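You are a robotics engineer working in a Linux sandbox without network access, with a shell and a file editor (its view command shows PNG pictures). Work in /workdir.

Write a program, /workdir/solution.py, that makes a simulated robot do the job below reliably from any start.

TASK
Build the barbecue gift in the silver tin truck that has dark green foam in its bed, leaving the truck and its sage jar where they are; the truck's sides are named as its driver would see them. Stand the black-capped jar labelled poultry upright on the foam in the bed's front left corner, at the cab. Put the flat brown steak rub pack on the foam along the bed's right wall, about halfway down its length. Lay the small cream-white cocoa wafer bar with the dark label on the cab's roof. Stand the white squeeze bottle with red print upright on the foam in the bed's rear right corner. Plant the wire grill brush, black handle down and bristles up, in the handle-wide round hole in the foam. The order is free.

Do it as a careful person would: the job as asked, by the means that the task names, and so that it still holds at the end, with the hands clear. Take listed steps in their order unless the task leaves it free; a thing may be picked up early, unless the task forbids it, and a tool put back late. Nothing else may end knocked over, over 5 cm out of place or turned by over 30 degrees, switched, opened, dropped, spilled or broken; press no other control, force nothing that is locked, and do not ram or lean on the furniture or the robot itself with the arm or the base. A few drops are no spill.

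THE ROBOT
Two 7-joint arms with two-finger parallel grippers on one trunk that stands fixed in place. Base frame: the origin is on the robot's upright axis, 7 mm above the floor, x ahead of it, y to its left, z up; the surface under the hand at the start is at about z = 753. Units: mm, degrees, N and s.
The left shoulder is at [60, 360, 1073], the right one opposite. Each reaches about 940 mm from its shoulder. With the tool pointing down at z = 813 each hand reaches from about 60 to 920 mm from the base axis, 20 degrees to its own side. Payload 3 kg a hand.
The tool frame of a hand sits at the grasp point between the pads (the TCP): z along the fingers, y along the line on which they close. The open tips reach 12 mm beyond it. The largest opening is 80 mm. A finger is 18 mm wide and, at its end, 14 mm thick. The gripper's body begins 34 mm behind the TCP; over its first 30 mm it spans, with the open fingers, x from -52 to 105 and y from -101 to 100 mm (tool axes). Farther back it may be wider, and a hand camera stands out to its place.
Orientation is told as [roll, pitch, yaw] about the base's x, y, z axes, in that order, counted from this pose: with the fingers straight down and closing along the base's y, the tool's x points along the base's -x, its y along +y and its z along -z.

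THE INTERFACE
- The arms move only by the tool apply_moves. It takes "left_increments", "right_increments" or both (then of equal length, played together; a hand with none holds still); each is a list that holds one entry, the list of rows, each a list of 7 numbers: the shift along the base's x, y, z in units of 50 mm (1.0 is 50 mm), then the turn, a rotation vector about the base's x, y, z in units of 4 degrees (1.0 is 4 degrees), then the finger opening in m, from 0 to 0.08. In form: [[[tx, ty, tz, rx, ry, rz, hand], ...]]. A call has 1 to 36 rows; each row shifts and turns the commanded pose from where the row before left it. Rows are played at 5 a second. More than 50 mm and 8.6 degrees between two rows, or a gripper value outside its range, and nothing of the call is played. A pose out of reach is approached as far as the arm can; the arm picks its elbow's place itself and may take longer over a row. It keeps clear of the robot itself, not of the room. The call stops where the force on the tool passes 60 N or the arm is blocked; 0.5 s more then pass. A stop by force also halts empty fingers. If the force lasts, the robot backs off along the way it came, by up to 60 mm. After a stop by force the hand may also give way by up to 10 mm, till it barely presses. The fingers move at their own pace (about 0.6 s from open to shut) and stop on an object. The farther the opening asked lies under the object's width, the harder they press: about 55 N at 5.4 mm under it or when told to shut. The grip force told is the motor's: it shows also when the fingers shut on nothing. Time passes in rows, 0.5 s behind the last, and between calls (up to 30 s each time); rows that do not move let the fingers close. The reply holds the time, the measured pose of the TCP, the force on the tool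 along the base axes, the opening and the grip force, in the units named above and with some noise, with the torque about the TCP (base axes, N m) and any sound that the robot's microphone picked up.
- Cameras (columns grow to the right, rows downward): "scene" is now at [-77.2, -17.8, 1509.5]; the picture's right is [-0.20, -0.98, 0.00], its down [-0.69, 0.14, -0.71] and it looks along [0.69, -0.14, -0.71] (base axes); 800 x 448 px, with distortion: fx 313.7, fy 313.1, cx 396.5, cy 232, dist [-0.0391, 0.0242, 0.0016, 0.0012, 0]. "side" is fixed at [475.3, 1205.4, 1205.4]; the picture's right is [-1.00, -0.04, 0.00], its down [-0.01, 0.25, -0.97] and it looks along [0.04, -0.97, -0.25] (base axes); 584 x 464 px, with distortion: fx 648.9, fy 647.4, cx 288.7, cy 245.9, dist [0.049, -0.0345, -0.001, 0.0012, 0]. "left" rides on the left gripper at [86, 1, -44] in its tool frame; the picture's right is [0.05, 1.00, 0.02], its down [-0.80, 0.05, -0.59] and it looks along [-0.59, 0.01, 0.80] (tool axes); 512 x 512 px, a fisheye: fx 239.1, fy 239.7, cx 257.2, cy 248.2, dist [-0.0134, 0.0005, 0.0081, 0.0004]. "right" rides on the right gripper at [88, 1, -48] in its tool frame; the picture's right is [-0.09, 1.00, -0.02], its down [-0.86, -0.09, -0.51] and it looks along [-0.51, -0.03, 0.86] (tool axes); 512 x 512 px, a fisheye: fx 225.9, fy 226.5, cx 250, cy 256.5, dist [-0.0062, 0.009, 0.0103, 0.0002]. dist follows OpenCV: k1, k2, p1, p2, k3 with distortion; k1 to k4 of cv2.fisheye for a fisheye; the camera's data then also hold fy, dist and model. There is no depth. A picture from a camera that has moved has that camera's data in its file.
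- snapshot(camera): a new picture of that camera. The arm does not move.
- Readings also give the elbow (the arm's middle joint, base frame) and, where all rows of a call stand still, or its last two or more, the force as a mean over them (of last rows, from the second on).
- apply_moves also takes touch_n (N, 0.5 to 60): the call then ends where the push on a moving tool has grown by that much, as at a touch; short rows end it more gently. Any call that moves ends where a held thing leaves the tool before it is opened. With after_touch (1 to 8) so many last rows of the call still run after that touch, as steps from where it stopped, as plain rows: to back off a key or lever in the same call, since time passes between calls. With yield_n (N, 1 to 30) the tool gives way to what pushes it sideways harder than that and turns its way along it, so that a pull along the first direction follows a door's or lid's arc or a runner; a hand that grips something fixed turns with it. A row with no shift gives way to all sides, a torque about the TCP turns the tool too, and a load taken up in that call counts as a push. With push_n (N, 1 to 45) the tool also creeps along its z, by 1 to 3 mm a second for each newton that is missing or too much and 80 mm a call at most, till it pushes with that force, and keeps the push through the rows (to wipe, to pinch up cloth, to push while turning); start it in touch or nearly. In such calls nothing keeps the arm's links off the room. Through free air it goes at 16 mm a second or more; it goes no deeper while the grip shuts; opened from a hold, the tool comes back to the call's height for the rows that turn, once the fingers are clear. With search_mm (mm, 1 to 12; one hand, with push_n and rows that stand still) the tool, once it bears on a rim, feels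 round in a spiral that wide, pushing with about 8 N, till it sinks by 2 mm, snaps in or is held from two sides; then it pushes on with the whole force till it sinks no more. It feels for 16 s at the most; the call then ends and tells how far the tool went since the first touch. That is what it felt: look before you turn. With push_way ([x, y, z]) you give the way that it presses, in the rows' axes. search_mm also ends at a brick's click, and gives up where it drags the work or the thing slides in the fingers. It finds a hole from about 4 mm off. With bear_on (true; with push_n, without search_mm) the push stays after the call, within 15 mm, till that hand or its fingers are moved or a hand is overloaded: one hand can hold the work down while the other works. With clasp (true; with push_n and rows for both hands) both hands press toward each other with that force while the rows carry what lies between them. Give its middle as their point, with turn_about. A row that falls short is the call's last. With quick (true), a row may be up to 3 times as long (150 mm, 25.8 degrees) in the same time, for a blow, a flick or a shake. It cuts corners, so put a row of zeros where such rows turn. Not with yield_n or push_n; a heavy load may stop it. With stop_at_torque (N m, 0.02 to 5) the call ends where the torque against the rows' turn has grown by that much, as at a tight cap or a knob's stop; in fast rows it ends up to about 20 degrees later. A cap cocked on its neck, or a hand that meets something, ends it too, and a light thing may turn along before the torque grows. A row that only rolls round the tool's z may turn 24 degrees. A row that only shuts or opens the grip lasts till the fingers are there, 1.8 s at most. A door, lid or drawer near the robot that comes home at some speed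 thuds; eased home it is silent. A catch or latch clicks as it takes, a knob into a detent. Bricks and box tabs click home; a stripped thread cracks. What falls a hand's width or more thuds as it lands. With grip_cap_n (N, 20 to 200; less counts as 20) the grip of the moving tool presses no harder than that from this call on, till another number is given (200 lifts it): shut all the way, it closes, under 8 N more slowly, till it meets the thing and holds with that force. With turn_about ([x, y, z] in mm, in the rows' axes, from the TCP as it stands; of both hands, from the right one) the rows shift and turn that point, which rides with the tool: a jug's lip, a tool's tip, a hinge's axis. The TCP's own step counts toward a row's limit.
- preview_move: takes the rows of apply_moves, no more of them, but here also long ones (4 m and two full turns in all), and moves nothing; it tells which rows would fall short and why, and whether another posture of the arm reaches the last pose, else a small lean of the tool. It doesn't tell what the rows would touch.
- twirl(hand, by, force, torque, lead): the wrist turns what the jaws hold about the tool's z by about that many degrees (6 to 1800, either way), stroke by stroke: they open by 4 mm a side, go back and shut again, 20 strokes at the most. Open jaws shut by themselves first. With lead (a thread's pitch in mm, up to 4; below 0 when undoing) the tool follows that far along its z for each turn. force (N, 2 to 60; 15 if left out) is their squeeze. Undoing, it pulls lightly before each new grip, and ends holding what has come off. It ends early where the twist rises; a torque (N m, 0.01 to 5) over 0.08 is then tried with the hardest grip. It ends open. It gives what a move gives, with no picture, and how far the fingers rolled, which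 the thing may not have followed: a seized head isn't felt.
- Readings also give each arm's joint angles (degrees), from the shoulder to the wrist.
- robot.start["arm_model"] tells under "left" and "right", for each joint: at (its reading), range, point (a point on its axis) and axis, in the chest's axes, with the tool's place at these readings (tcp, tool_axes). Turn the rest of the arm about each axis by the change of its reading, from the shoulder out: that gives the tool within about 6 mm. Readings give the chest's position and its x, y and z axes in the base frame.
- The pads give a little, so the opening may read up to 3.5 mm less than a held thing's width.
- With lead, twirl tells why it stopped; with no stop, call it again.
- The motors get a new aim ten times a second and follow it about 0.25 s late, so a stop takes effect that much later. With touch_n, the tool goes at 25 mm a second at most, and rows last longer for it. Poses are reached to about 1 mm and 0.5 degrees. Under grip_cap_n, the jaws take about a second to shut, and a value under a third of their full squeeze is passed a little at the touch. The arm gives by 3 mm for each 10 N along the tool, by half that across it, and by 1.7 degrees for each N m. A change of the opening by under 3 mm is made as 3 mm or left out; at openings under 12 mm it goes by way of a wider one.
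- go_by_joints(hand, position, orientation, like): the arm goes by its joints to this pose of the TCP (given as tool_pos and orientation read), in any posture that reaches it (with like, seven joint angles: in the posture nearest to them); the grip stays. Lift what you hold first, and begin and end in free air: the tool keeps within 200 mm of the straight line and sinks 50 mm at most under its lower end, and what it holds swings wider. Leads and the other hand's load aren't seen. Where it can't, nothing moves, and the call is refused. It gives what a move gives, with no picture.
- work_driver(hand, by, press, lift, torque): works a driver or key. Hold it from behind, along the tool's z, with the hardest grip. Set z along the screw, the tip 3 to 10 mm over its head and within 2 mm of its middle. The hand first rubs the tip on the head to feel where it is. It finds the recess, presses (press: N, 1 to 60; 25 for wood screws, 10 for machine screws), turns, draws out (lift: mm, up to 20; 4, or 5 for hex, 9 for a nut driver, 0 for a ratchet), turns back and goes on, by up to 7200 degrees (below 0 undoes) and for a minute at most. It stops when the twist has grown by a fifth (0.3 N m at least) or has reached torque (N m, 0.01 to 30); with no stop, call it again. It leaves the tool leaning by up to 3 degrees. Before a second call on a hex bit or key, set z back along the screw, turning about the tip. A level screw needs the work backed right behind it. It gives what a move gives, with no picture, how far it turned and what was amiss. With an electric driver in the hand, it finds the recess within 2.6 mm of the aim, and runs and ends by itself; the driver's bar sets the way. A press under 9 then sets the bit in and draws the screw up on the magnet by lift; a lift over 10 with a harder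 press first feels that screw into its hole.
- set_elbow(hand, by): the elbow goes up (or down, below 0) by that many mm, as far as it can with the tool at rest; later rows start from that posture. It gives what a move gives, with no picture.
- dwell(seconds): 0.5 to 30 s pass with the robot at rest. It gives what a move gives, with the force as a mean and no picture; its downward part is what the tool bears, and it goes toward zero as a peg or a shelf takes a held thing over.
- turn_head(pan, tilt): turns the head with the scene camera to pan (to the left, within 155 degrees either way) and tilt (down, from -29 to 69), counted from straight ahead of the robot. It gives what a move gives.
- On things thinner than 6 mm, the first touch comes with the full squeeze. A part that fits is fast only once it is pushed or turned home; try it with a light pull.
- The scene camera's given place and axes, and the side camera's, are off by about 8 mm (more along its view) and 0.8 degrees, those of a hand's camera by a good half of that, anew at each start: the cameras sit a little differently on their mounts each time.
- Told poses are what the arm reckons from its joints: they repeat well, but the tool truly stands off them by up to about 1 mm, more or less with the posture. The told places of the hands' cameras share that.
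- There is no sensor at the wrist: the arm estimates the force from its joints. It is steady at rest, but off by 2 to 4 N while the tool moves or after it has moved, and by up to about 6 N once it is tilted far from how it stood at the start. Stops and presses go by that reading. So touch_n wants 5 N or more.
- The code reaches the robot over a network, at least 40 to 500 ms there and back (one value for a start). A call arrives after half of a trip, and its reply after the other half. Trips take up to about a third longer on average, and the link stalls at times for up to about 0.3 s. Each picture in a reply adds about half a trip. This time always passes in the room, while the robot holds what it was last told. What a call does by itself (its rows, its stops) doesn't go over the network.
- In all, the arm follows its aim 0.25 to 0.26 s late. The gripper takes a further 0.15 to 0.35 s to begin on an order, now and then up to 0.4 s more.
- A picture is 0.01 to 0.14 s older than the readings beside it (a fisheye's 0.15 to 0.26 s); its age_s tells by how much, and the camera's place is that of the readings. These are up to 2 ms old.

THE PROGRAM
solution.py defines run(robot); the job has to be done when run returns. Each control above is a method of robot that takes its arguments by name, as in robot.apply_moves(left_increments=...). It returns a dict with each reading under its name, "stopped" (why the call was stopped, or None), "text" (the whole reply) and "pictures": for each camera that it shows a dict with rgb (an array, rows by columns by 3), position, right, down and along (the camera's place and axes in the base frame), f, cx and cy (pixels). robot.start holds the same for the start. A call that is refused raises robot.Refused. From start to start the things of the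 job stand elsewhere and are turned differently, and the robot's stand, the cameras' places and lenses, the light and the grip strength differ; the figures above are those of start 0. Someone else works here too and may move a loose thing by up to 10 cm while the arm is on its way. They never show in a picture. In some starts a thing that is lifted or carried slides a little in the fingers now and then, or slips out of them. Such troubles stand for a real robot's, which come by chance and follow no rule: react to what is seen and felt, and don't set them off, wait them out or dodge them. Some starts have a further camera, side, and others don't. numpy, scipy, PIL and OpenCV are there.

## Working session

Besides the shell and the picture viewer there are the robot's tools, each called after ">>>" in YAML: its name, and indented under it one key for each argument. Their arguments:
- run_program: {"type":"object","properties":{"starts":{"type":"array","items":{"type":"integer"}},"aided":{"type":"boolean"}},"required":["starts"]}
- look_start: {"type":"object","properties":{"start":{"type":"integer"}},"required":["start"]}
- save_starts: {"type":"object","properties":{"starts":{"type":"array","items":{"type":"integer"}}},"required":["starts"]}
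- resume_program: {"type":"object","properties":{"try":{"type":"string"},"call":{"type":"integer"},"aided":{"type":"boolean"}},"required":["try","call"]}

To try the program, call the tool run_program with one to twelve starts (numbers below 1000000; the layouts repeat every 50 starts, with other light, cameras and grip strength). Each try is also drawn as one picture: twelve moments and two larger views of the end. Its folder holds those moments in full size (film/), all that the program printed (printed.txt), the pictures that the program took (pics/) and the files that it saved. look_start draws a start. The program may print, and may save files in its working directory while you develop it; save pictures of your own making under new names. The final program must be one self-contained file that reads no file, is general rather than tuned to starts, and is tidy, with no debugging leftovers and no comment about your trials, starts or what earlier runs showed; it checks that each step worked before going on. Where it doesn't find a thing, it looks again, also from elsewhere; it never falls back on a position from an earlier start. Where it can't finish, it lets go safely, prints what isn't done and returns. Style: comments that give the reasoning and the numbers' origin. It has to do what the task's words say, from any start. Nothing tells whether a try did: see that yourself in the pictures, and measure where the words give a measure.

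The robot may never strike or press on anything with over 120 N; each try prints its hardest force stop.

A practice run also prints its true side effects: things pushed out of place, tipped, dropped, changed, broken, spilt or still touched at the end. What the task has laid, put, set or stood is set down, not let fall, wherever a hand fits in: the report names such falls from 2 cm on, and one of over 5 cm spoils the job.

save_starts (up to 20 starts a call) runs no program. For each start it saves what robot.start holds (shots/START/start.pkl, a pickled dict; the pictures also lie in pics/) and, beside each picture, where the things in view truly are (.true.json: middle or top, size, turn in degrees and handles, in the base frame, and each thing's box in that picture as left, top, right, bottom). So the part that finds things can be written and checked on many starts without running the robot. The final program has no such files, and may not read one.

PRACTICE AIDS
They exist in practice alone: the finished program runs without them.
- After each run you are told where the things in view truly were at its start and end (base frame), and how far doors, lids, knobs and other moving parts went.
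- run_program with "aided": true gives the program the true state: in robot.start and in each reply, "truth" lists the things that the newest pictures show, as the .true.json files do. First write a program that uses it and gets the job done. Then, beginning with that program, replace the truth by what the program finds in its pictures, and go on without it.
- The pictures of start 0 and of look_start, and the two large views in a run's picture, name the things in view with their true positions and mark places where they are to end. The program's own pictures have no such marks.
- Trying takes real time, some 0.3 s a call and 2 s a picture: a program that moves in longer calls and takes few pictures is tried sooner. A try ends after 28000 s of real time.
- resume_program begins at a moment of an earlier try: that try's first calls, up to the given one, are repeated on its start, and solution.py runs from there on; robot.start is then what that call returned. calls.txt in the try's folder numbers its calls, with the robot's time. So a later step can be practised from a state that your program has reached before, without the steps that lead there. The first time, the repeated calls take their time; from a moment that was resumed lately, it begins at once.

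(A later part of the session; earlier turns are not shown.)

```bash
cd /workdir && cat dev.py dev_truth.py x_labels.py fake.py fk.sh build.py show.py data.py labels.py; ls runs
```

```text
# ---- development harness (never part of the final file)
import pickle,sys,time,traceback
np.set_printoptions(linewidth=220,suppress=True)
SH=[]; G={'truth':{}}
def log(*a):
    with open('log.txt','a') as f: print('%6.1f'%G['job'].left.readings['t'],*a,file=f)
TN={'cocoa wafer bar':'cocoa candy bar'}
def truth_of(thing):
    for t in G.get('last') or []:
        if t['name']==TN.get(thing.name,thing.name): return t
def inhand(arm):
    t=arm.held and truth_of(arm.held)
    return 'inhand %s tilt %s'%(apply(inverse(arm.tool),t['centre']).round(1),t['tilt']) if t else ''
def err(thing):
    try:
        P=true_poses(list(G['truth'].values()))[thing.name]
        return 'err %s yaw %.1f'%((thing.place-apply(P,thing.middle)).round(1),(heading(thing.pose[:3,1])-heading(P[:3,1])+90)%180-90)
    except Exception as e: return 'at %s'%(None if thing.pose is None else thing.place.round())
def wrap(cls,name):
    def deco(f):
        old=getattr(cls,name); setattr(cls,name,lambda *a,**k:f(old,*a,**k))
    return deco
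def note(reply):
    G['last']=reply.get('truth')
    for t in G['last'] or []:
        n=t['name']; o=G['truth'].get(n)
        if o and 'centre' in t and n in('poultry jar','steak rub pack','cocoa candy bar','squeeze bottle','grill brush','tin gift truck','garlic jar','paprika jar'):
            d=np.subtract(t['centre'],o['centre'])
            if np.abs(d).max()>1.5 and not any(a.held and TN.get(a.held.name,a.held.name)==n for a in G['job'].arms): log('   TRUE MOVE',n,d,'tilt',t['tilt'])
        G['truth'][n]=t
@wrap(Arm,'call')
def _(old,arm,control,**k):
    try: return old(arm,control,**k)
    finally:
        r=arm.readings; note(r)
        if control!='dwell': log('   .',arm.side[0],[f.name for f in traceback.extract_stack() if f.name not in('_','<lambda>','play')][-1],arm.tool[:3,3].round(1),arm.posture.round().astype(int),'F',arm.reading('wrist_force'),'o',arm.opening,arm.reading('grasp_force'),(r['stopped'] or '')[:30],inhand(arm))
@wrap(Arm,'view')
def _(old,arm,reply):
    v=old(arm,reply)
    if 'job' in G: note(reply)
    tag=[f.name for f in traceback.extract_stack() if f.name not in('_','<lambda>','look','look_at','<listcomp>')][-1]+' '+G.get('thing','')
    SH.append(dict(pic=reply['pictures'][arm.side],cam=arm.side,tag=tag,tool=arm.tool,open=arm.opening,truth=reply.get('truth'),hold=arm.hold if arm.held else None,held=arm.held and arm.held.name,error=arm.mount.error,
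      poses=[(type(t).__name__,t.pose,t.placed) for t in G['job'].planner.things] if 'job' in G else None))
    if 'job' in G: log('  look',len(SH)-1,tag)
    return v
@wrap(Survey,'sightings')
def _(old,s,thing,*a,**k):
    keep=thing.least_merit; thing.least_merit=keep*0.6; r=old(s,thing,*a,**k); thing.least_merit=keep
    log('  sightings',thing.name,len(s.views),[(round(float(m),2),apply(w,thing.middle).round().tolist()) for m,w in r]); return [e for e in r if e[0]>keep]
@wrap(Job,'follow')
def _(old,job,thing,view):
    r=old(job,thing,view); log(' follow',thing.name,r,err(thing)); return r
@wrap(Job,'track_truck')
def _(old,job,*a,**k):
    r=old(job,*a,**k); log(' track',r,err(job.truck)); return r
@wrap(Job,'survey')
def _(old,job):
    old(job)
    for t in job.planner.things: log('SURVEY',t.name,err(t))
@wrap(Planner,'transfer')
def _(old,p,arm,thing,*a):
    t0=time.time(); r=old(p,arm,thing,*a); log('  transfer',arm.side,thing.name,round(r[0],1),r[1] and (round(r[1].cost,1),round(r[2].cost,1),'tilt',round(angle_between(r[2].tool[:3,2],-UP)),'az',round(heading(r[2].tool[:3,2])-heading(p.things[0].pose[:3,0]))),'%.1fs'%(time.time()-t0)); return r
@wrap(Job,'go')
def _(old,job,arm,tool,*a,**k):
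    r=old(job,arm,tool,*a,**k)
    if not r: log('  NOWAY',arm.side,tool[:3,3].round(),len(job.planner.postures_at(arm,tool)),job.planner.hand_gap(tool[None],arm.opening,arm.held).round())
    return r
@wrap(Job,'deliver')
def _(old,job,thing):
    G['thing']=thing.name; log('DELIVER',thing.name)
    try: return old(job,thing)
    except Setback as e: log('SETBACK',e); raise
def result(job):
    P=true_poses(list(G['truth'].values()))
    if 'truck' in P: print('RES',' '.join('%s %s/%s'%(t.name.split()[-1],(inverse(P['truck'])@P[t.name]-t.goal)[:3,3].round().astype(int).tolist(),G['truth'][TN.get(t.name,t.name)]['tilt']) for t in job.gifts if t.name in P))
def main(job): job.run()
def run(robot):
    G['job']=job=Job(robot); note(robot.start)
    try: main(job); result(job)
    except Exception: log(traceback.format_exc()); print(traceback.format_exc()[-200:])
    finally: pickle.dump(SH,open('shots.pkl','wb'))
def true_poses(things):
    T={t['name']:t for t in things}; P={}
    def up(n,h,dy=0):
        t=T[n]; return pose(turn('z',t['yaw']+dy),np.array(t['centre'])-[0,0,h])
    if 'round foam hole' in T:
        loc={"truck bed's front left corner":(38,1.9,43),"truck bed's right side":(7,-66.9,48),'gift truck roof':(87,-26,121),"truck bed's rear right corner":(-77.8,-51.5,45),'round foam hole':(0,0,17)}
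        R=turn('z',T['round foam hole']['yaw'])
        P['truck']=pose(R,np.mean([np.array(T[n]['top'])-R@p for n,p in loc.items() if n in T],0))
    if 'steak rub pack' in T: P['steak rub pack']=up('steak rub pack',48,90)
    if 'poultry jar' in T: P['poultry jar']=up('poultry jar',47)
    if 'cocoa candy bar' in T: P['cocoa wafer bar']=up('cocoa candy bar',6.5)
    if 'squeeze bottle' in T: P['squeeze bottle']=up('squeeze bottle',85.5)
    if 'grill brush' in T:
        t=T['grill brush']
        if t['tilt']>45:
            R=turn('z',t['yaw']+90); P['grill brush']=pose(np.array([-UP,-R[:,1],-R[:,0]]).T,np.array(t['centre'])+R@[174.5,26.2,0])
        else:
            R=turn('z',t['yaw']); P['grill brush']=pose(R,np.array(t['centre'])+R@[-26.2,0,-174.5])
    return P
def main(job):
    job.survey()
    for j in job.planner.things[6:]: job.read_label(j)
# offline kinematic stand-in: true poses, no pictures. usage: fake.py first last
from data import *
import json,f_job
class Fake:
    class Refused(Exception): pass
    def __init__(s,k):
        s.start=pickle.load(open(f'shots/{k}/start.pkl','rb')); s.r=dict(s.start); s.ch={h:Chain(s.start,h) for h in('left','right')}; s.n=0; s.w=0
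    def put(s,h,q):
        T=s.ch[h].forward(q[None])[0][0]; s.n+=1
        s.r.update({h+'_joint angles':q,h+'_tool_pos':T[:3,3],h+'_orientation':Rotation.from_matrix(T[:3,:3]@TOOL_DOWN).as_euler('xyz',degrees=True),'stopped':None}); return s.r
    def go_by_joints(s,hand,position,orientation,like): return s.put(hand,np.array(like))
    def dwell(s,seconds): return s.r
    def snapshot(s,camera): return s.start
    def apply_moves(s,**k):
        h='left' if 'left_increments' in k else 'right'; q=np.array(s.r[h+'_joint angles'],float); T=s.ch[h].forward(q[None])[0][0]
        for row in k[h+'_increments'][0]:
            T=pose(Rotation.from_rotvec(np.array(row[3:6])*4,degrees=True).as_matrix()@T[:3,:3],T[:3,3]+np.array(row[:3])*50)
        s.r[h+'_opening']=row[6]*1000 or s.w; s.r[h+'_grasp_force']=20*(row[6]==0)
        return s.put(h,s.ch[h].solve(T,q[None],margin=0)[0][0])
def truth(k):
    T={}
    for f in glob.glob(f'shots/{k}/**/*.true.json',recursive=True):
        j=json.load(open(f)); T.update({t['name']:t for t in (j if isinstance(j,list) else j['things'])})
    return T
class NoC:
    def __init__(s,z): s.ground=lattice(np.arange(330,650,8),np.arange(-300,400,8),[z]); s.elbow_room=np.full(len(s.ground),99)
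    def distance(s,p): return p[...,2]-600
class J(Job):
    def survey(s):
        s.look_round(); T=s.T; P=true_poses(list(T.values())); s.truck.pose=P['truck']; s.out=[len(s.look_into_truck(3))]
        for t in s.planner.things: t.pose=P[t.name]
        s.planner.things+=[Jar(pose(place=np.array(T[n]['centre'])-[0,0,47])) for n in('garlic jar','paprika jar') if n in T]
        s.planner.table=P['truck'][2,3]; s.planner.clutter=NoC(s.planner.table); s.tweak()
    def tweak(s): pass
    def follow(s,t,*a,**k): s.robot.w=t.width; return True
    def check_truck(s,*a,**k): s.out.append('v%d'%len(s.look_into_truck(2)))
    def track_truck(s,views,*a,**k): return True
    def check_hold(s,*a,**k): return 0.0
    def lower(s,arm,where,*a,**k): arm.slide(where@inverse(arm.hold)); return True
    def search(s,t): pass
    def plan(s,t):
        r=Job.plan(s,t); s.out.append('%s:%s%s %.1f/%.1f'%(t.name.split()[-1],r[0].side[0],'' if r[3] else '*',r[1].cost,r[2].cost)); return r
if __name__=='__main__':
    for k in range(int(sys.argv[1]),int(sys.argv[2])+1):
        t0=time.time(); j=J(Fake(k)); j.T=truth(k)
        try: j.run()
        except (Setback,RuntimeError) as e: print('FAIL',e)
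        print(k,*j.out,j.robot.n,'%.0fs'%(time.time()-t0),flush=True)
(OMP_NUM_THREADS=1 python3 ${1:-fake.py} 0 9 > v/f0.txt 2>&1 &  OMP_NUM_THREADS=1 python3 ${1:-fake.py} 10 19 > v/f1.txt 2>&1; wait); cat v/f0.txt v/f1.txt | uniq
import sys,re,glob
parts=[re.sub(r'^from [a-z]_\w+ import \*\n','',open(f).read(),flags=re.M).strip('\n') for f in sys.argv[1:]]
open('solution.py','w').write('\n\n\n'.join(parts)+'\n')
import sys,pickle,cv2,numpy as np,glob
from mont import mont
# show.py run[_startN] cols size pattern...
a=sys.argv[1].split('_'); R=glob.glob(f'runs/{int(a[0]):03d}_'+('start'+a[1] if len(a)>1 else '*'))[0]; S=pickle.load(open(R+'/shots.pkl','rb'))
ims=[]
for i,s in enumerate(S):
    if any(p==str(i) or (not p.isdigit() and p in s['tag']) for p in sys.argv[4:]):
        im=(255*(s['pic']['rgb'][:,:,::-1]/255.)**0.7).astype(np.uint8).copy(); cv2.putText(im,f"{i} {s['tag']}",(5,505),0,0.7,(0,255,0),2); ims.append(im)
cv2.imwrite('v/a.png',mont(ims,int(sys.argv[2]),int(sys.argv[3])))
import sys,pickle,glob,time; sys.path.insert(0,'src')
from f_job import *
from mont import mont
exec(open('dev_truth.py').read())
np.set_printoptions(linewidth=200,suppress=True)
def load(run):
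    S=pickle.load(open(f'runs/{run}/shots.pkl','rb')); M={'left':Mount(),'right':Mount()}; V=[]
    for s in S:
        v=View(s['pic'],s['tool'],s['open'],M[s['cam']]); v.tag=s['tag']; v.cam=s['cam']; v.truth=s.get('truth'); v.hold=s.get('hold'); v.extra=s; V.append(v)
    return V,M
def ortho(v,F,xr,yr,s=3,gam=1,grid=20):
    xs=np.arange(xr[0],xr[1],1/s); ys=np.arange(yr[1],yr[0],-1/s); X,Y=np.meshgrid(xs,ys)
    uv=v.project(apply(F,np.stack([X,Y,0*X],-1))).astype(np.float32)
    im=cv2.remap(v.rgb,uv[...,0],uv[...,1],cv2.INTER_CUBIC)[:,:,::-1]; im=(255*(im/255.)**gam).astype(np.uint8).copy()
    if grid:
        for x in range(int(np.ceil(xr[0]/grid))*grid,xr[1],grid):
            cv2.putText(im,str(x),(int((x-xr[0])*s)-8,12),0,0.35,(0,200,0),1)
            for y in range(int(np.ceil(yr[0]/grid))*grid,yr[1],grid):
                cv2.circle(im,(int((x-xr[0])*s),int((yr[1]-y)*s)),1,(0,200,0),-1)
                cv2.putText(im,str(y),(0,int((yr[1]-y)*s)+4),0,0.35,(0,200,0),1)
    return im
RUNS=['005_start1','006_start2','006_start3','006_start4','006_start5']
def loadc(run):
    V,M=load(run); C=pickle.load(open('v/cal.pkl','rb'))
    for h in M: M[h].error=C[run,h]
    return V,M
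def overlay(v,thing,where,s=4,size=None,gam=0.6,dots=True,col=(0,255,0),im=None):
    d=thing.edges(apply(inverse(where),v.eye)); px=v.project(apply(where,d[:,0]))
    c=(px.min(0)+px.max(0))/2; half=size or (np.ptp(px,axis=0).max()/2+12)
    W=640 if s is None or s<20 else s; k=W/(2*half)
    A=np.array([[k,0,W/2-k*c[0]],[0,k,W/2-k*c[1]]])
    im=cv2.warpAffine((255*(v.rgb[:,:,::-1]/255.)**gam).astype(np.uint8),A,(W,W),flags=cv2.INTER_CUBIC)
    if dots:
        for p in px@A[:,:2].T+A[:,2]: cv2.circle(im,(int(p[0]*8),int(p[1]*8)),7,col,-1,cv2.LINE_AA,3)
    return im
def loadj(run):
    V,M=load(run)
    for v in V: M[v.cam].error=v.extra['error']
    if np.allclose(M['right'].error,np.eye(4)):
        keep=M['left'].error; calibrate(V[:12]); M['left'].error=keep
    return V,M
def alltruth(V,i=None):
    T={}
    for v in V[:None if i is None else i+1]: T.update({t['name']:t for t in v.truth or []})
    return T
def runs(n): return sorted([r[5:] for r in glob.glob('runs/%03d_*'%n)],key=lambda r:int(r.split('start')[1]))
from data import *
def unwrap(v,w,az,s=8):
    a=np.radians(az)+np.arange(-28,28,1/s)/21; z=np.arange(72,10,-1/s); A,Z=np.meshgrid(a,z)
    return sample(v.rgb,v.project(w+np.dstack([21.2*np.cos(A),21.2*np.sin(A),Z])),cv2.INTER_CUBIC)[:,:,::-1].copy()
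ims=[]
for r in sum([runs(int(a)) for a in sys.argv[1:]],[]):
    V,M=loadj(r); T=alltruth(V)
    for v in V:
        if 'label' in v.tag:
            t=min([t for n,t in T.items() if n.endswith(' jar')],key=lambda t:np.linalg.norm(t['centre']-apply(v.tool,[-45,0,50])))
            ims.append(unwrap(v,np.array(t['centre'])-[0,0,47],t['yaw']-90,5)); cv2.putText(ims[-1],'%s %d'%(r[9:],(heading(v.eye-t['centre'])-t['yaw']+270)%360-180),(5,20),0,0.7,(0,255,0),2)
cv2.imwrite('v/a.png',mont(ims,8 if len(ims)>12 else 6,230))
002_start0
003_start0
004_start0
005_start1
006_start0
006_start2
006_start3
006_start4
006_start5
006_start6
007_start0
007_start6
008_start19
008_start7
009_start3
009_start4
009_start7
009_start8
```

View /workdir/start0/pics/000_scene.png

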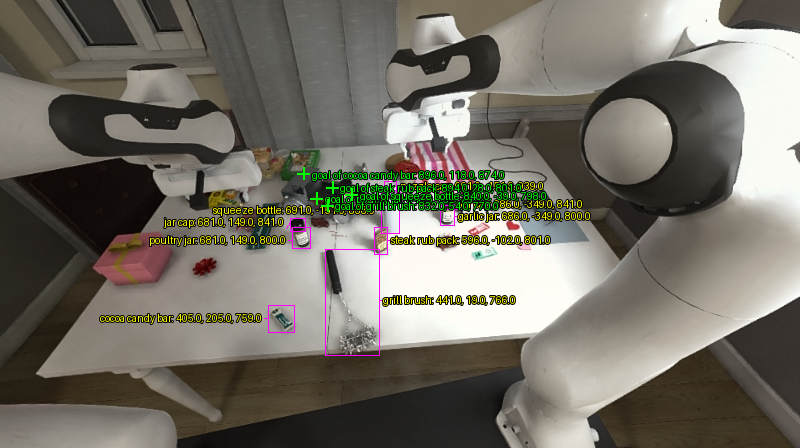

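```bash
cd /workdir && ls runs/006_start2 runs/006_start2/film && python3 build.py src/[a-f]_*.py dev_truth.py dev.py && python3 -c "import solution"
```

```text
runs/006_start2:
calls.txt
film
film.png
log.txt
pics
printed.txt
shots.pkl
solution.py

runs/006_start2/film:
00_0s.png
01_19s.png
02_36s.png
03_49s.png
04_65s.png
05_83s.png
06_100s.png
07_120s.png
08_143s.png
09_160s.png
10_189s.png
11_212s.png
```

>>> run_program:
  starts: [0,1,2,3]
  aided: true

```text
start 0: the program ran to its end; ended at 539 s after 370 calls; force stops 0; side effects: shred was pushed out of place; grill brush is still touched; picture: runs/010_start0/film.png
truly, at the start (base frame, mm): poultry jar middle [681.0, 149.0, 800.0], turned -71.0 degrees; truck bed's front left corner top [848.0, 88.0, 796.0], turned 61.0 degrees; steak rub pack middle [596.0, -102.0, 801.0], turned -66.0 degrees; truck bed's right side top [894.0, 28.0, 801.0], turned 61.0 degrees; cocoa candy bar middle [405.0, 205.0, 759.0], turned -144.0 degrees; gift truck roof top [896.0, 118.0, 874.0], turned 61.0 degrees; squeeze bottle middle [691.0, -151.0, 838.0], turned 126.0 degrees; truck bed's rear right corner top [840.0, -39.0, 798.0], turned 61.0 degrees; grill brush middle [441.0, 19.0, 766.0], turned -84.0 degrees; round foam hole top [832.0, 54.0, 770.0], turned 61.0 degrees; nozzle tip cap middle [691.0, -151.0, 962.0], turned 126.0 degrees; cap tether middle [672.0, -145.0, 938.0]; nozzle cap middle [691.0, -151.0, 939.0], turned 126.0 degrees; jar cap middle [681.0, 149.0, 841.0], turned -71.0 degrees; jar cap middle [686.0, -349.0, 841.0], turned -93.0 degrees; garlic jar middle [686.0, -349.0, 800.0], turned -93.0 degrees
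truly, at the end (base frame, mm): poultry jar middle [850.0, 88.0, 843.0], turned -97.0 degrees; truck bed's front left corner top [850.0, 88.0, 796.0], turned 61.0 degrees; steak rub pack middle [890.0, 8.0, 849.0], turned -119.0 degrees; truck bed's right side top [895.0, 27.0, 801.0], turned 61.0 degrees; cocoa candy bar middle [902.0, 119.0, 880.0], turned 151.0 degrees; gift truck roof top [897.0, 117.0, 874.0], turned 61.0 degrees; squeeze bottle middle [841.0, -43.0, 883.0], turned 158.0 degrees; truck bed's rear right corner top [840.0, -40.0, 798.0], turned 61.0 degrees; grill brush middle [858.0, 56.0, 986.0], turned 25.0 degrees; round foam hole top [833.0, 54.0, 770.0], turned 61.0 degrees; jar cap middle [850.0, 88.0, 884.0], turned -97.0 degrees; nozzle cap middle [843.0, -47.0, 983.0], turned 158.0 degrees; jar cap middle [791.0, -19.0, 889.0], turned -121.0 degrees; cap tether middle [823.0, -51.0, 982.0]; nozzle tip cap middle [843.0, -47.0, 1007.0], turned 158.0 degrees; sage jar middle [791.0, -19.0, 848.0], turned -121.0 degrees
truly, parts that move: glue gun switch slides from 0 (shut) to 9 (open) mm: 0 at the start, 0 to 0 on the way, 0 at the end; glue gun trigger turns from 0 (shut) to 26 (open) degrees: -0 at the start, -0 to -0 on the way, -0 at the end; gift truck front left wheel turns from 0 (shut) to 360 (open) degrees: -0 at the start, -5.6 to -0 on the way, -5.6 at the end; gift truck rear left wheel turns from 0 (shut) to 360 (open) degrees: -0 at the start, -5.7 to -0 on the way, -5.6 at the end; gift truck rear right wheel turns from 0 (shut) to 360 (open) degrees: -5.6 at the start, -5.6 to -5.6 on the way, -5.6 at the end
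steak rub pack: it is no longer in sight; trying again
grill brush: it didn't come to stand; trying again
~~~^^
  File "solution.py", line 1423, in run
    self.recover(thing)
    ~~~~~~~~~~~~^^^^^^^
  File "solution.py", line 1408, in recover
    raise RuntimeError("still held")
RuntimeError: still held

start 1: the program ran to its end; ended at 327 s after 156 calls; force stops 0; side effects: none; picture: runs/010_start1/film.png
truly, at the start (base frame, mm): poultry jar middle [485.0, 264.0, 812.0], turned -166.0 degrees; truck bed's front left corner top [743.0, 28.0, 808.0], turned 67.0 degrees; steak rub pack middle [315.0, -326.0, 813.0], turned -62.0 degrees; truck bed's right side top [794.0, -27.0, 813.0], turned 67.0 degrees; cocoa candy bar middle [353.0, 146.0, 771.0], turned -75.0 degrees; gift truck roof top [788.0, 62.0, 886.0], turned 67.0 degrees; squeeze bottle middle [517.0, -230.0, 850.0], turned 154.0 degrees; truck bed's rear right corner top [746.0, -99.0, 810.0], turned 67.0 degrees; grill brush middle [338.0, -89.0, 778.0], turned -95.0 degrees; round foam hole top [730.0, -7.0, 782.0], turned 67.0 degrees; nozzle tip cap middle [517.0, -230.0, 974.0], turned 154.0 degrees; cap tether middle [497.0, -234.0, 950.0]; jar cap middle [485.0, 264.0, 853.0], turned -166.0 degrees; nozzle cap middle [517.0, -230.0, 951.0], turned 154.0 degrees; nougat multipack middle [667.0, 223.0, 773.0], turned -3.0 degrees; stick-on gift bow middle [454.0, 416.0, 775.0], turned -69.0 degrees
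truly, at the end (base frame, mm): poultry jar middle [485.0, 264.0, 812.0], turned -166.0 degrees; truck bed's front left corner top [742.0, 26.0, 808.0], turned 67.0 degrees; steak rub pack middle [264.0, -237.0, 771.0], turned 164.0 degrees; truck bed's right side top [793.0, -30.0, 813.0], turned 67.0 degrees; cocoa candy bar middle [791.0, 60.0, 892.0], turned 157.0 degrees; gift truck roof top [787.0, 60.0, 886.0], turned 67.0 degrees; squeeze bottle middle [517.0, -230.0, 850.0], turned 154.0 degrees; truck bed's rear right corner top [745.0, -102.0, 810.0], turned 67.0 degrees; grill brush middle [338.0, -89.0, 778.0], turned -95.0 degrees; round foam hole top [729.0, -10.0, 782.0], turned 67.0 degrees; box lid middle [573.0, 567.0, 859.0], turned -85.0 degrees; glue gun switch middle [621.0, -754.0, 863.0], slid to 0.0 (shut 0.0, open 9.0); hot glue stick middle [637.0, -747.0, 852.0], turned 53.0 degrees; hot glue gun middle [614.0, -758.0, 818.0], turned 27.0 degrees; gift box middle [573.0, 567.0, 812.0], turned -85.0 degrees; glue gun trigger middle [614.0, -758.0, 801.0], turned to -0.0 degrees (shut 0.0, open 26.0)
truly, parts that move: glue gun switch slides from 0 (shut) to 9 (open) mm: 0 at the start, 0 to 0 on the way, 0 at the end; glue gun trigger turns from 0 (shut) to 26 (open) degrees: -0 at the start, -0 to -0 on the way, -0 at the end; gift truck front left wheel turns from 0 (shut) to 360 (open) degrees: -0 at the start, -5.6 to -0 on the way, -5.6 at the end; gift truck rear left wheel turns from 0 (shut) to 360 (open) degrees: -0 at the start, -5.6 to -0 on the way, -5.6 at the end
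steak rub pack: it slipped out of the fingers; trying again
ne 1412, in recover
    self.search(thing)
    ~~~~~~~~~~~^^^^^^^
  File "solution.py", line 1297, in search
    raise Setback("it is nowhere to be seen")
<run_path>.Setback: it is nowhere to be seen

start 2: the program ran to its end; ended at 791 s after 471 calls; force stops 0; side effects: steak rub was dropped, not set down; steak rub pack was let fall 9 cm into its place; picture: runs/010_start2/film.png
truly, at the start (base frame, mm): poultry jar middle [519.0, 117.0, 802.0], turned -99.0 degrees; truck bed's front left corner top [781.0, 61.0, 798.0], turned 65.0 degrees; steak rub pack middle [424.0, -191.0, 803.0], turned -99.0 degrees; truck bed's right side top [830.0, 4.0, 803.0], turned 65.0 degrees; cocoa candy bar middle [573.0, 54.0, 762.0], turned 168.0 degrees; gift truck roof top [827.0, 94.0, 876.0], turned 65.0 degrees; squeeze bottle middle [597.0, -108.0, 841.0], turned 75.0 degrees; truck bed's rear right corner top [781.0, -66.0, 800.0], turned 65.0 degrees; grill brush middle [378.0, -52.0, 768.0], turned -94.0 degrees; round foam hole top [767.0, 26.0, 772.0], turned 65.0 degrees; nozzle tip cap middle [597.0, -108.0, 965.0], turned 75.0 degrees; cap tether middle [590.0, -89.0, 940.0]; nozzle cap middle [597.0, -108.0, 941.0], turned 75.0 degrees; jar cap middle [519.0, 117.0, 844.0], turned -99.0 degrees; jar cap middle [730.0, -49.0, 892.0], turned -117.0 degrees; nougat multipack middle [716.0, 257.0, 764.0], turned -4.0 degrees
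truly, at the end (base frame, mm): poultry jar middle [780.0, 59.0, 846.0], turned -139.0 degrees; truck bed's front left corner top [779.0, 59.0, 798.0], turned 65.0 degrees; steak rub pack middle [523.0, -191.0, 762.0], turned -101.0 degrees; truck bed's right side top [829.0, 2.0, 803.0], turned 65.0 degrees; cocoa candy bar middle [829.0, 92.0, 883.0], turned -25.0 degrees; gift truck roof top [826.0, 92.0, 876.0], turned 65.0 degrees; squeeze bottle middle [781.0, -71.0, 886.0], turned 82.0 degrees; truck bed's rear right corner top [779.0, -69.0, 800.0], turned 65.0 degrees; grill brush middle [378.0, -52.0, 768.0], turned -94.0 degrees; round foam hole top [765.0, 23.0, 772.0], turned 65.0 degrees; box lid middle [592.0, 569.0, 851.0], turned -107.0 degrees; glue gun switch middle [637.0, -718.0, 854.0], slid to 0.0 (shut 0.0, open 9.0); hot glue stick middle [653.0, -710.0, 842.0], turned 52.0 degrees; stick-on gift bow middle [508.0, 428.0, 766.0], turned -153.0 degrees; hot glue gun middle [629.0, -721.0, 809.0], turned 25.0 degrees; gift box middle [592.0, 569.0, 803.0], turned -107.0 degrees
truly, parts that move: glue gun switch slides from 0 (shut) to 9 (open) mm: 0 at the start, 0 to 0 on the way, 0 at the end; glue gun trigger turns from 0 (shut) to 26 (open) degrees: -0 at the start, -0 to -0 on the way, -0 at the end; gift truck front left wheel turns from 0 (shut) to 360 (open) degrees: -0 at the start, -5.6 to -0 on the way, -5.6 at the end; gift truck rear left wheel turns from 0 (shut) to 360 (open) degrees: -0 at the start, -5.6 to -0 on the way, -5.6 at the end
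steak rub pack: it slipped out of the fingers; trying again
steak rub pack: no grip reaches it; trying again
steak rub pack: no grip reaches it; trying again
steak rub pack: no grip reaches it; trying again
grill brush: it is no longer in sight; trying again
grill brush: it is no longer in sight; trying again
grill brush: the fingers met something; trying again
grill brush: it is no longer in sight; trying again
RES bar [1, -1, 0]/0 pack [-285, 201, -89]/90 jar [1, 0, 1]/2 bottle [-1, -3, 0]/2 brush [-145, 165, -4]/91

start 3: the program ran to its end; ended at 373 s after 235 calls; force stops 0; side effects: grill brush is still touched; picture: runs/010_start3/film.png
truly, at the start (base frame, mm): poultry jar middle [536.0, 222.0, 805.0], turned 1.0 degrees; truck bed's front left corner top [781.0, 158.0, 801.0], turned 67.0 degrees; steak rub pack middle [392.0, -125.0, 806.0], turned -4.0 degrees; truck bed's right side top [833.0, 102.0, 806.0], turned 67.0 degrees; cocoa candy bar middle [332.0, 453.0, 765.0], turned -26.0 degrees; gift truck roof top [826.0, 192.0, 879.0], turned 67.0 degrees; squeeze bottle middle [550.0, -129.0, 844.0], turned -11.0 degrees; truck bed's rear right corner top [785.0, 30.0, 803.0], turned 67.0 degrees; grill brush middle [387.0, 5.0, 771.0], turned -75.0 degrees; round foam hole top [768.0, 122.0, 775.0], turned 67.0 degrees; nozzle tip cap middle [550.0, -129.0, 968.0], turned -11.0 degrees; nozzle cap middle [550.0, -129.0, 944.0], turned -11.0 degrees; cap tether middle [569.0, -120.0, 943.0]; jar cap middle [536.0, 222.0, 847.0], turned 1.0 degrees; jar cap middle [733.0, 46.0, 895.0], turned -115.0 degrees; paper shred tuft middle [553.0, -272.0, 768.0]
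truly, at the end (base frame, mm): poultry jar middle [781.0, 155.0, 848.0], turned 23.0 degrees; truck bed's front left corner top [781.0, 155.0, 801.0], turned 67.0 degrees; steak rub pack middle [831.0, 80.0, 854.0], turned -114.0 degrees; cocoa candy bar middle [829.0, 192.0, 886.0], turned -23.0 degrees; gift truck roof top [826.0, 189.0, 879.0], turned 67.0 degrees; squeeze bottle middle [786.0, 27.0, 889.0], turned 25.0 degrees; grill brush middle [387.0, 5.0, 813.0], turned -75.0 degrees; round foam hole top [768.0, 120.0, 775.0], turned 67.0 degrees; paper shred scrap middle [631.0, 85.0, 759.0], its own corners [[636.0, 112.0, 759.0], [623.0, 59.0, 759.0], [626.0, 58.0, 759.0], [639.0, 111.0, 759.0]], 100% lying open; gift truck rear left wheel middle [700.0, 73.0, 784.0], turned to -5.6 degrees (shut 0.0, open 360.0); paper shred tuft middle [712.0, 55.0, 825.0]; paper shred tuft middle [695.0, 156.0, 768.0]; sage jar middle [733.0, 44.0, 853.0], turned -115.0 degrees; jar cap middle [733.0, 44.0, 895.0], turned -115.0 degrees; paper shred tuft middle [743.0, 140.0, 829.0]; floral foam block middle [783.0, 88.0, 791.0], turned 67.0 degrees
truly, parts that move: glue gun switch slides from 0 (shut) to 9 (open) mm: 0 at the start, 0 to 0 on the way, 0 at the end; glue gun trigger turns from 0 (shut) to 26 (open) degrees: -0 at the start, -0 to -0 on the way, -0 at the end; gift truck front left wheel turns from 0 (shut) to 360 (open) degrees: -0 at the start, -5.6 to -0 on the way, -5.6 at the end; gift truck rear left wheel turns from 0 (shut) to 360 (open) degrees: -0 at the start, -5.7 to -0 on the way, -5.6 at the end; gift truck rear right wheel turns from 0 (shut) to 360 (open) degrees: -5.6 at the start, -5.7 to -5.6 on the way, -5.7 at the end
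grill brush: no clear way for the arm; trying again
~~~^^
  File "solution.py", line 1423, in run
    self.recover(thing)
    ~~~~~~~~~~~~^^^^^^^
  File "solution.py", line 1408, in recover
    raise RuntimeError("still held")
RuntimeError: still held
```

```bash
cd /workdir && grep -v '   \. ' runs/010_start0/log.txt | cut -c1-200 | head -120
```

```text
   9.5   look 2 look_round 
  18.7   look 3 look_round 
  22.2   look 4 look_round 
  31.5   look 5 look_round 
  34.7   look 6 look_round 
  40.7   look 7 look_round 
  45.4   look 8 look_round 
  45.4   sightings truck 9 [(0.59, [854.0, 43.0, 803.0])]
  63.1   look 9 look_into_truck 
  74.8   look 10 look_into_truck 
  81.7   look 11 look_into_truck 
  81.7   sightings grill brush 12 [(0.72, [531.0, 56.0, 766.0])]
  81.7   sightings squeeze bottle 12 [(0.72, [692.0, -151.0, 833.0]), (0.47, [80.0, 466.0, 833.0]), (0.38, [264.0, 660.0, 833.0]), (0.29, [641.0, -132.0, 833.0])]
  81.7   sightings poultry jar 12 [(0.61, [680.0, 151.0, 803.0]), (0.45, [712.0, -424.0, 803.0]), (0.45, [685.0, -348.0, 803.0])]
  81.7   sightings steak rub pack 12 [(0.63, [598.0, -102.0, 801.0])]
  81.7   sightings cocoa wafer bar 12 [(0.74, [404.0, 206.0, 759.0]), (0.32, [646.0, -693.0, 759.0])]
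  81.7 SURVEY truck err [-0.2  1.5 -0.4] yaw 0.3
  81.7 SURVEY cocoa wafer bar err [-0.6  0.6  0.1] yaw 0.3
  81.7 SURVEY steak rub pack err [ 1.7  0.1 -0.4] yaw -1.4
  81.7 SURVEY poultry jar at None
  81.7 SURVEY squeeze bottle err [0.5 0.3 0.1] yaw 54.0
  81.7 SURVEY grill brush err [-1.1  1.5 -0.4] yaw 0.1
  81.7 SURVEY poultry jar err [-1.1  2.1 -0.4] yaw 71.0
  81.7 SURVEY poultry jar err [  30.7 -573.    -0.4] yaw 71.0
  81.7 SURVEY poultry jar err [   4.3 -496.7   -0.4] yaw 71.0
  81.7 DELIVER cocoa wafer bar
  81.7   transfer left cocoa wafer bar 6.5 (np.float64(0.1), np.float64(2.9), 'tilt', 35, 'az', -90) 0.9s
 115.0   look 12 pick_up cocoa wafer bar
 115.0   sightings cocoa wafer bar 1 [(0.92, [405.0, 205.0, 759.0])]
 115.0  follow cocoa wafer bar True err [-0.2  0.4  0.1] yaw 0.1
 118.2   look 13 pick_up cocoa wafer bar
 118.2   sightings cocoa wafer bar 1 [(0.75, [405.0, 205.0, 759.0])]
 118.2  follow cocoa wafer bar True err [-0.4  0.3  0.1] yaw 0.2
 128.8   look 14 check_hold cocoa wafer bar
 139.6   look 15 check_hold cocoa wafer bar
 142.3   look 16 check_hold cocoa wafer bar
 151.8   look 17 put_down cocoa wafer bar
 164.2   look 18 look_into_truck cocoa wafer bar
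 172.6   look 19 look_into_truck cocoa wafer bar
 172.6  track True err [-0.9  1.1 -0.4] yaw 0.3
 172.6 DELIVER steak rub pack
 172.6   transfer left steak rub pack 4.7 (np.float64(0.0), np.float64(1.9), 'tilt', 40, 'az', -90) 0.6s
 180.5   look 20 pick_up steak rub pack
 180.5   sightings steak rub pack 1 [(0.41, [599.0, -100.0, 801.0])]
 180.5  follow steak rub pack False err [ 3.   2.4 -0.4] yaw 5.7
 180.5   transfer left steak rub pack 4.7 (np.float64(0.0), np.float64(1.9), 'tilt', 40, 'az', -90) 0.6s
 184.6   look 21 pick_up steak rub pack
 184.6   sightings steak rub pack 1 [(0.37, [599.0, -107.0, 801.0]), (0.36, [720.0, -109.0, 801.0])]
 184.6 SETBACK it is no longer in sight
 190.9   look 22 search steak rub pack
 200.1   look 23 search steak rub pack
 205.4   look 24 search steak rub pack
 205.4   sightings steak rub pack 3 [(0.51, [599.0, -99.0, 801.0]), (0.3, [718.0, -109.0, 801.0])]
 205.4 DELIVER steak rub pack
 205.4   transfer left steak rub pack 4.7 (np.float64(0.0), np.float64(1.9), 'tilt', 40, 'az', -90) 0.6s
 211.2   look 25 pick_up steak rub pack
 211.2   sightings steak rub pack 1 [(0.57, [596.0, -101.0, 801.0])]
 211.2  follow steak rub pack True err [ 0.3  1.  -0.4] yaw -0.1
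 213.8   look 26 pick_up steak rub pack
 213.8   sightings steak rub pack 1 [(0.27, [606.0, -90.0, 801.0])]
 213.8  follow steak rub pack True err [ 0.7  1.5 -0.4] yaw -0.1
 224.6   look 27 check_hold steak rub pack
 233.0   look 28 check_hold steak rub pack
 238.3   look 29 check_hold steak rub pack
 245.9   look 30 put_down steak rub pack
 258.2   look 31 look_into_truck steak rub pack
 267.2   look 32 look_into_truck steak rub pack
 267.2  track True err [-0.5  1.3 -0.4] yaw 0.6
 267.2 DELIVER poultry jar
 275.9   look 33 read_label poultry jar
 275.9   sightings poultry jar 1 []
 275.9  follow poultry jar True err [ 3.1  2.7 -0.4] yaw 71.0
 275.9   transfer left poultry jar 2.3 (np.float64(0.0), np.float64(0.5), 'tilt', 30, 'az', -30) 2.5s
 287.2   look 34 pick_up poultry jar
 287.2   sightings poultry jar 1 [(0.48, [680.0, 151.0, 803.0])]
 287.2  follow poultry jar True err [ 1.6  1.1 -0.4] yaw 71.0
 289.5   look 35 pick_up poultry jar
 289.5   sightings poultry jar 1 [(0.52, [682.0, 149.0, 803.0])]
 289.5  follow poultry jar True err [ 0.6  0.3 -0.4] yaw 71.0
 298.2   look 36 check_hold poultry jar
 305.1   look 37 check_hold poultry jar
 310.4   look 38 check_hold poultry jar
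 320.8   look 39 put_down poultry jar
 330.9   look 40 look_into_truck poultry jar
 339.5   look 41 look_into_truck poultry jar
 339.5  track True err [-0.5  1.3 -0.4] yaw -0.5
 339.5 DELIVER squeeze bottle
 339.5   transfer left squeeze bottle 0.3 (np.float64(0.0), np.float64(0.0), 'tilt', 63, 'az', -135) 0.8s
 350.2   look 42 pick_up squeeze bottle
 350.2   sightings squeeze bottle 1 [(0.7, [691.0, -150.0, 833.0])]
 350.2  follow squeeze bottle True err [0.  1.  0.1] yaw 54.0
 352.7   look 43 pick_up squeeze bottle
 352.7   sightings squeeze bottle 1 [(0.44, [687.0, -219.0, 833.0])]
 352.7  follow squeeze bottle True err [-0.1  1.   0.1] yaw 54.0
 362.1   look 44 check_hold squeeze bottle
 368.1   look 45 check_hold squeeze bottle
 373.4   look 46 check_hold squeeze bottle
 379.9    TRUE MOVE squeeze bottle [ 2. -3. -1.] tilt 2
 382.7   look 47 put_down squeeze bottle
 385.7   look 48 look_into_truck squeeze bottle
 394.9   look 49 look_into_truck squeeze bottle
 394.9  track True err [-0.4  1.4 -0.4] yaw -0.5
 394.9 DELIVER grill brush
 394.9   transfer left grill brush 1.4 (np.float64(0.0), np.float64(0.2), 'tilt', 73, 'az', -120) 0.4s
 405.6   look 50 pick_up grill brush
 405.6   sightings grill brush 1 [(0.73, [536.0, 57.0, 766.0])]
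 405.6  follow grill brush True err [ 3.6  2.3 -0.4] yaw -0.1
 408.4   look 51 pick_up grill brush
 408.4   sightings grill brush 1 []
 408.4  follow grill brush True err [ 4.2  3.  -0.4] yaw 0.3
 417.1   look 52 check_hold grill brush
 426.1   look 53 check_hold grill brush
 431.4   look 54 check_hold grill brush
 539.0 SETBACK it didn't come to stand
 539.0 Traceback (most recent call last):
  File "solution.py", line 1420, in run
    self.deliver(thing)
    ~~~~~~~~~~~~^^^^^^^
  File "solution.py", line 1472, in <lambda>
    old=getattr(cls,name); setattr(cls,name,lambda *a,**k:f(old,*a,**k))
```

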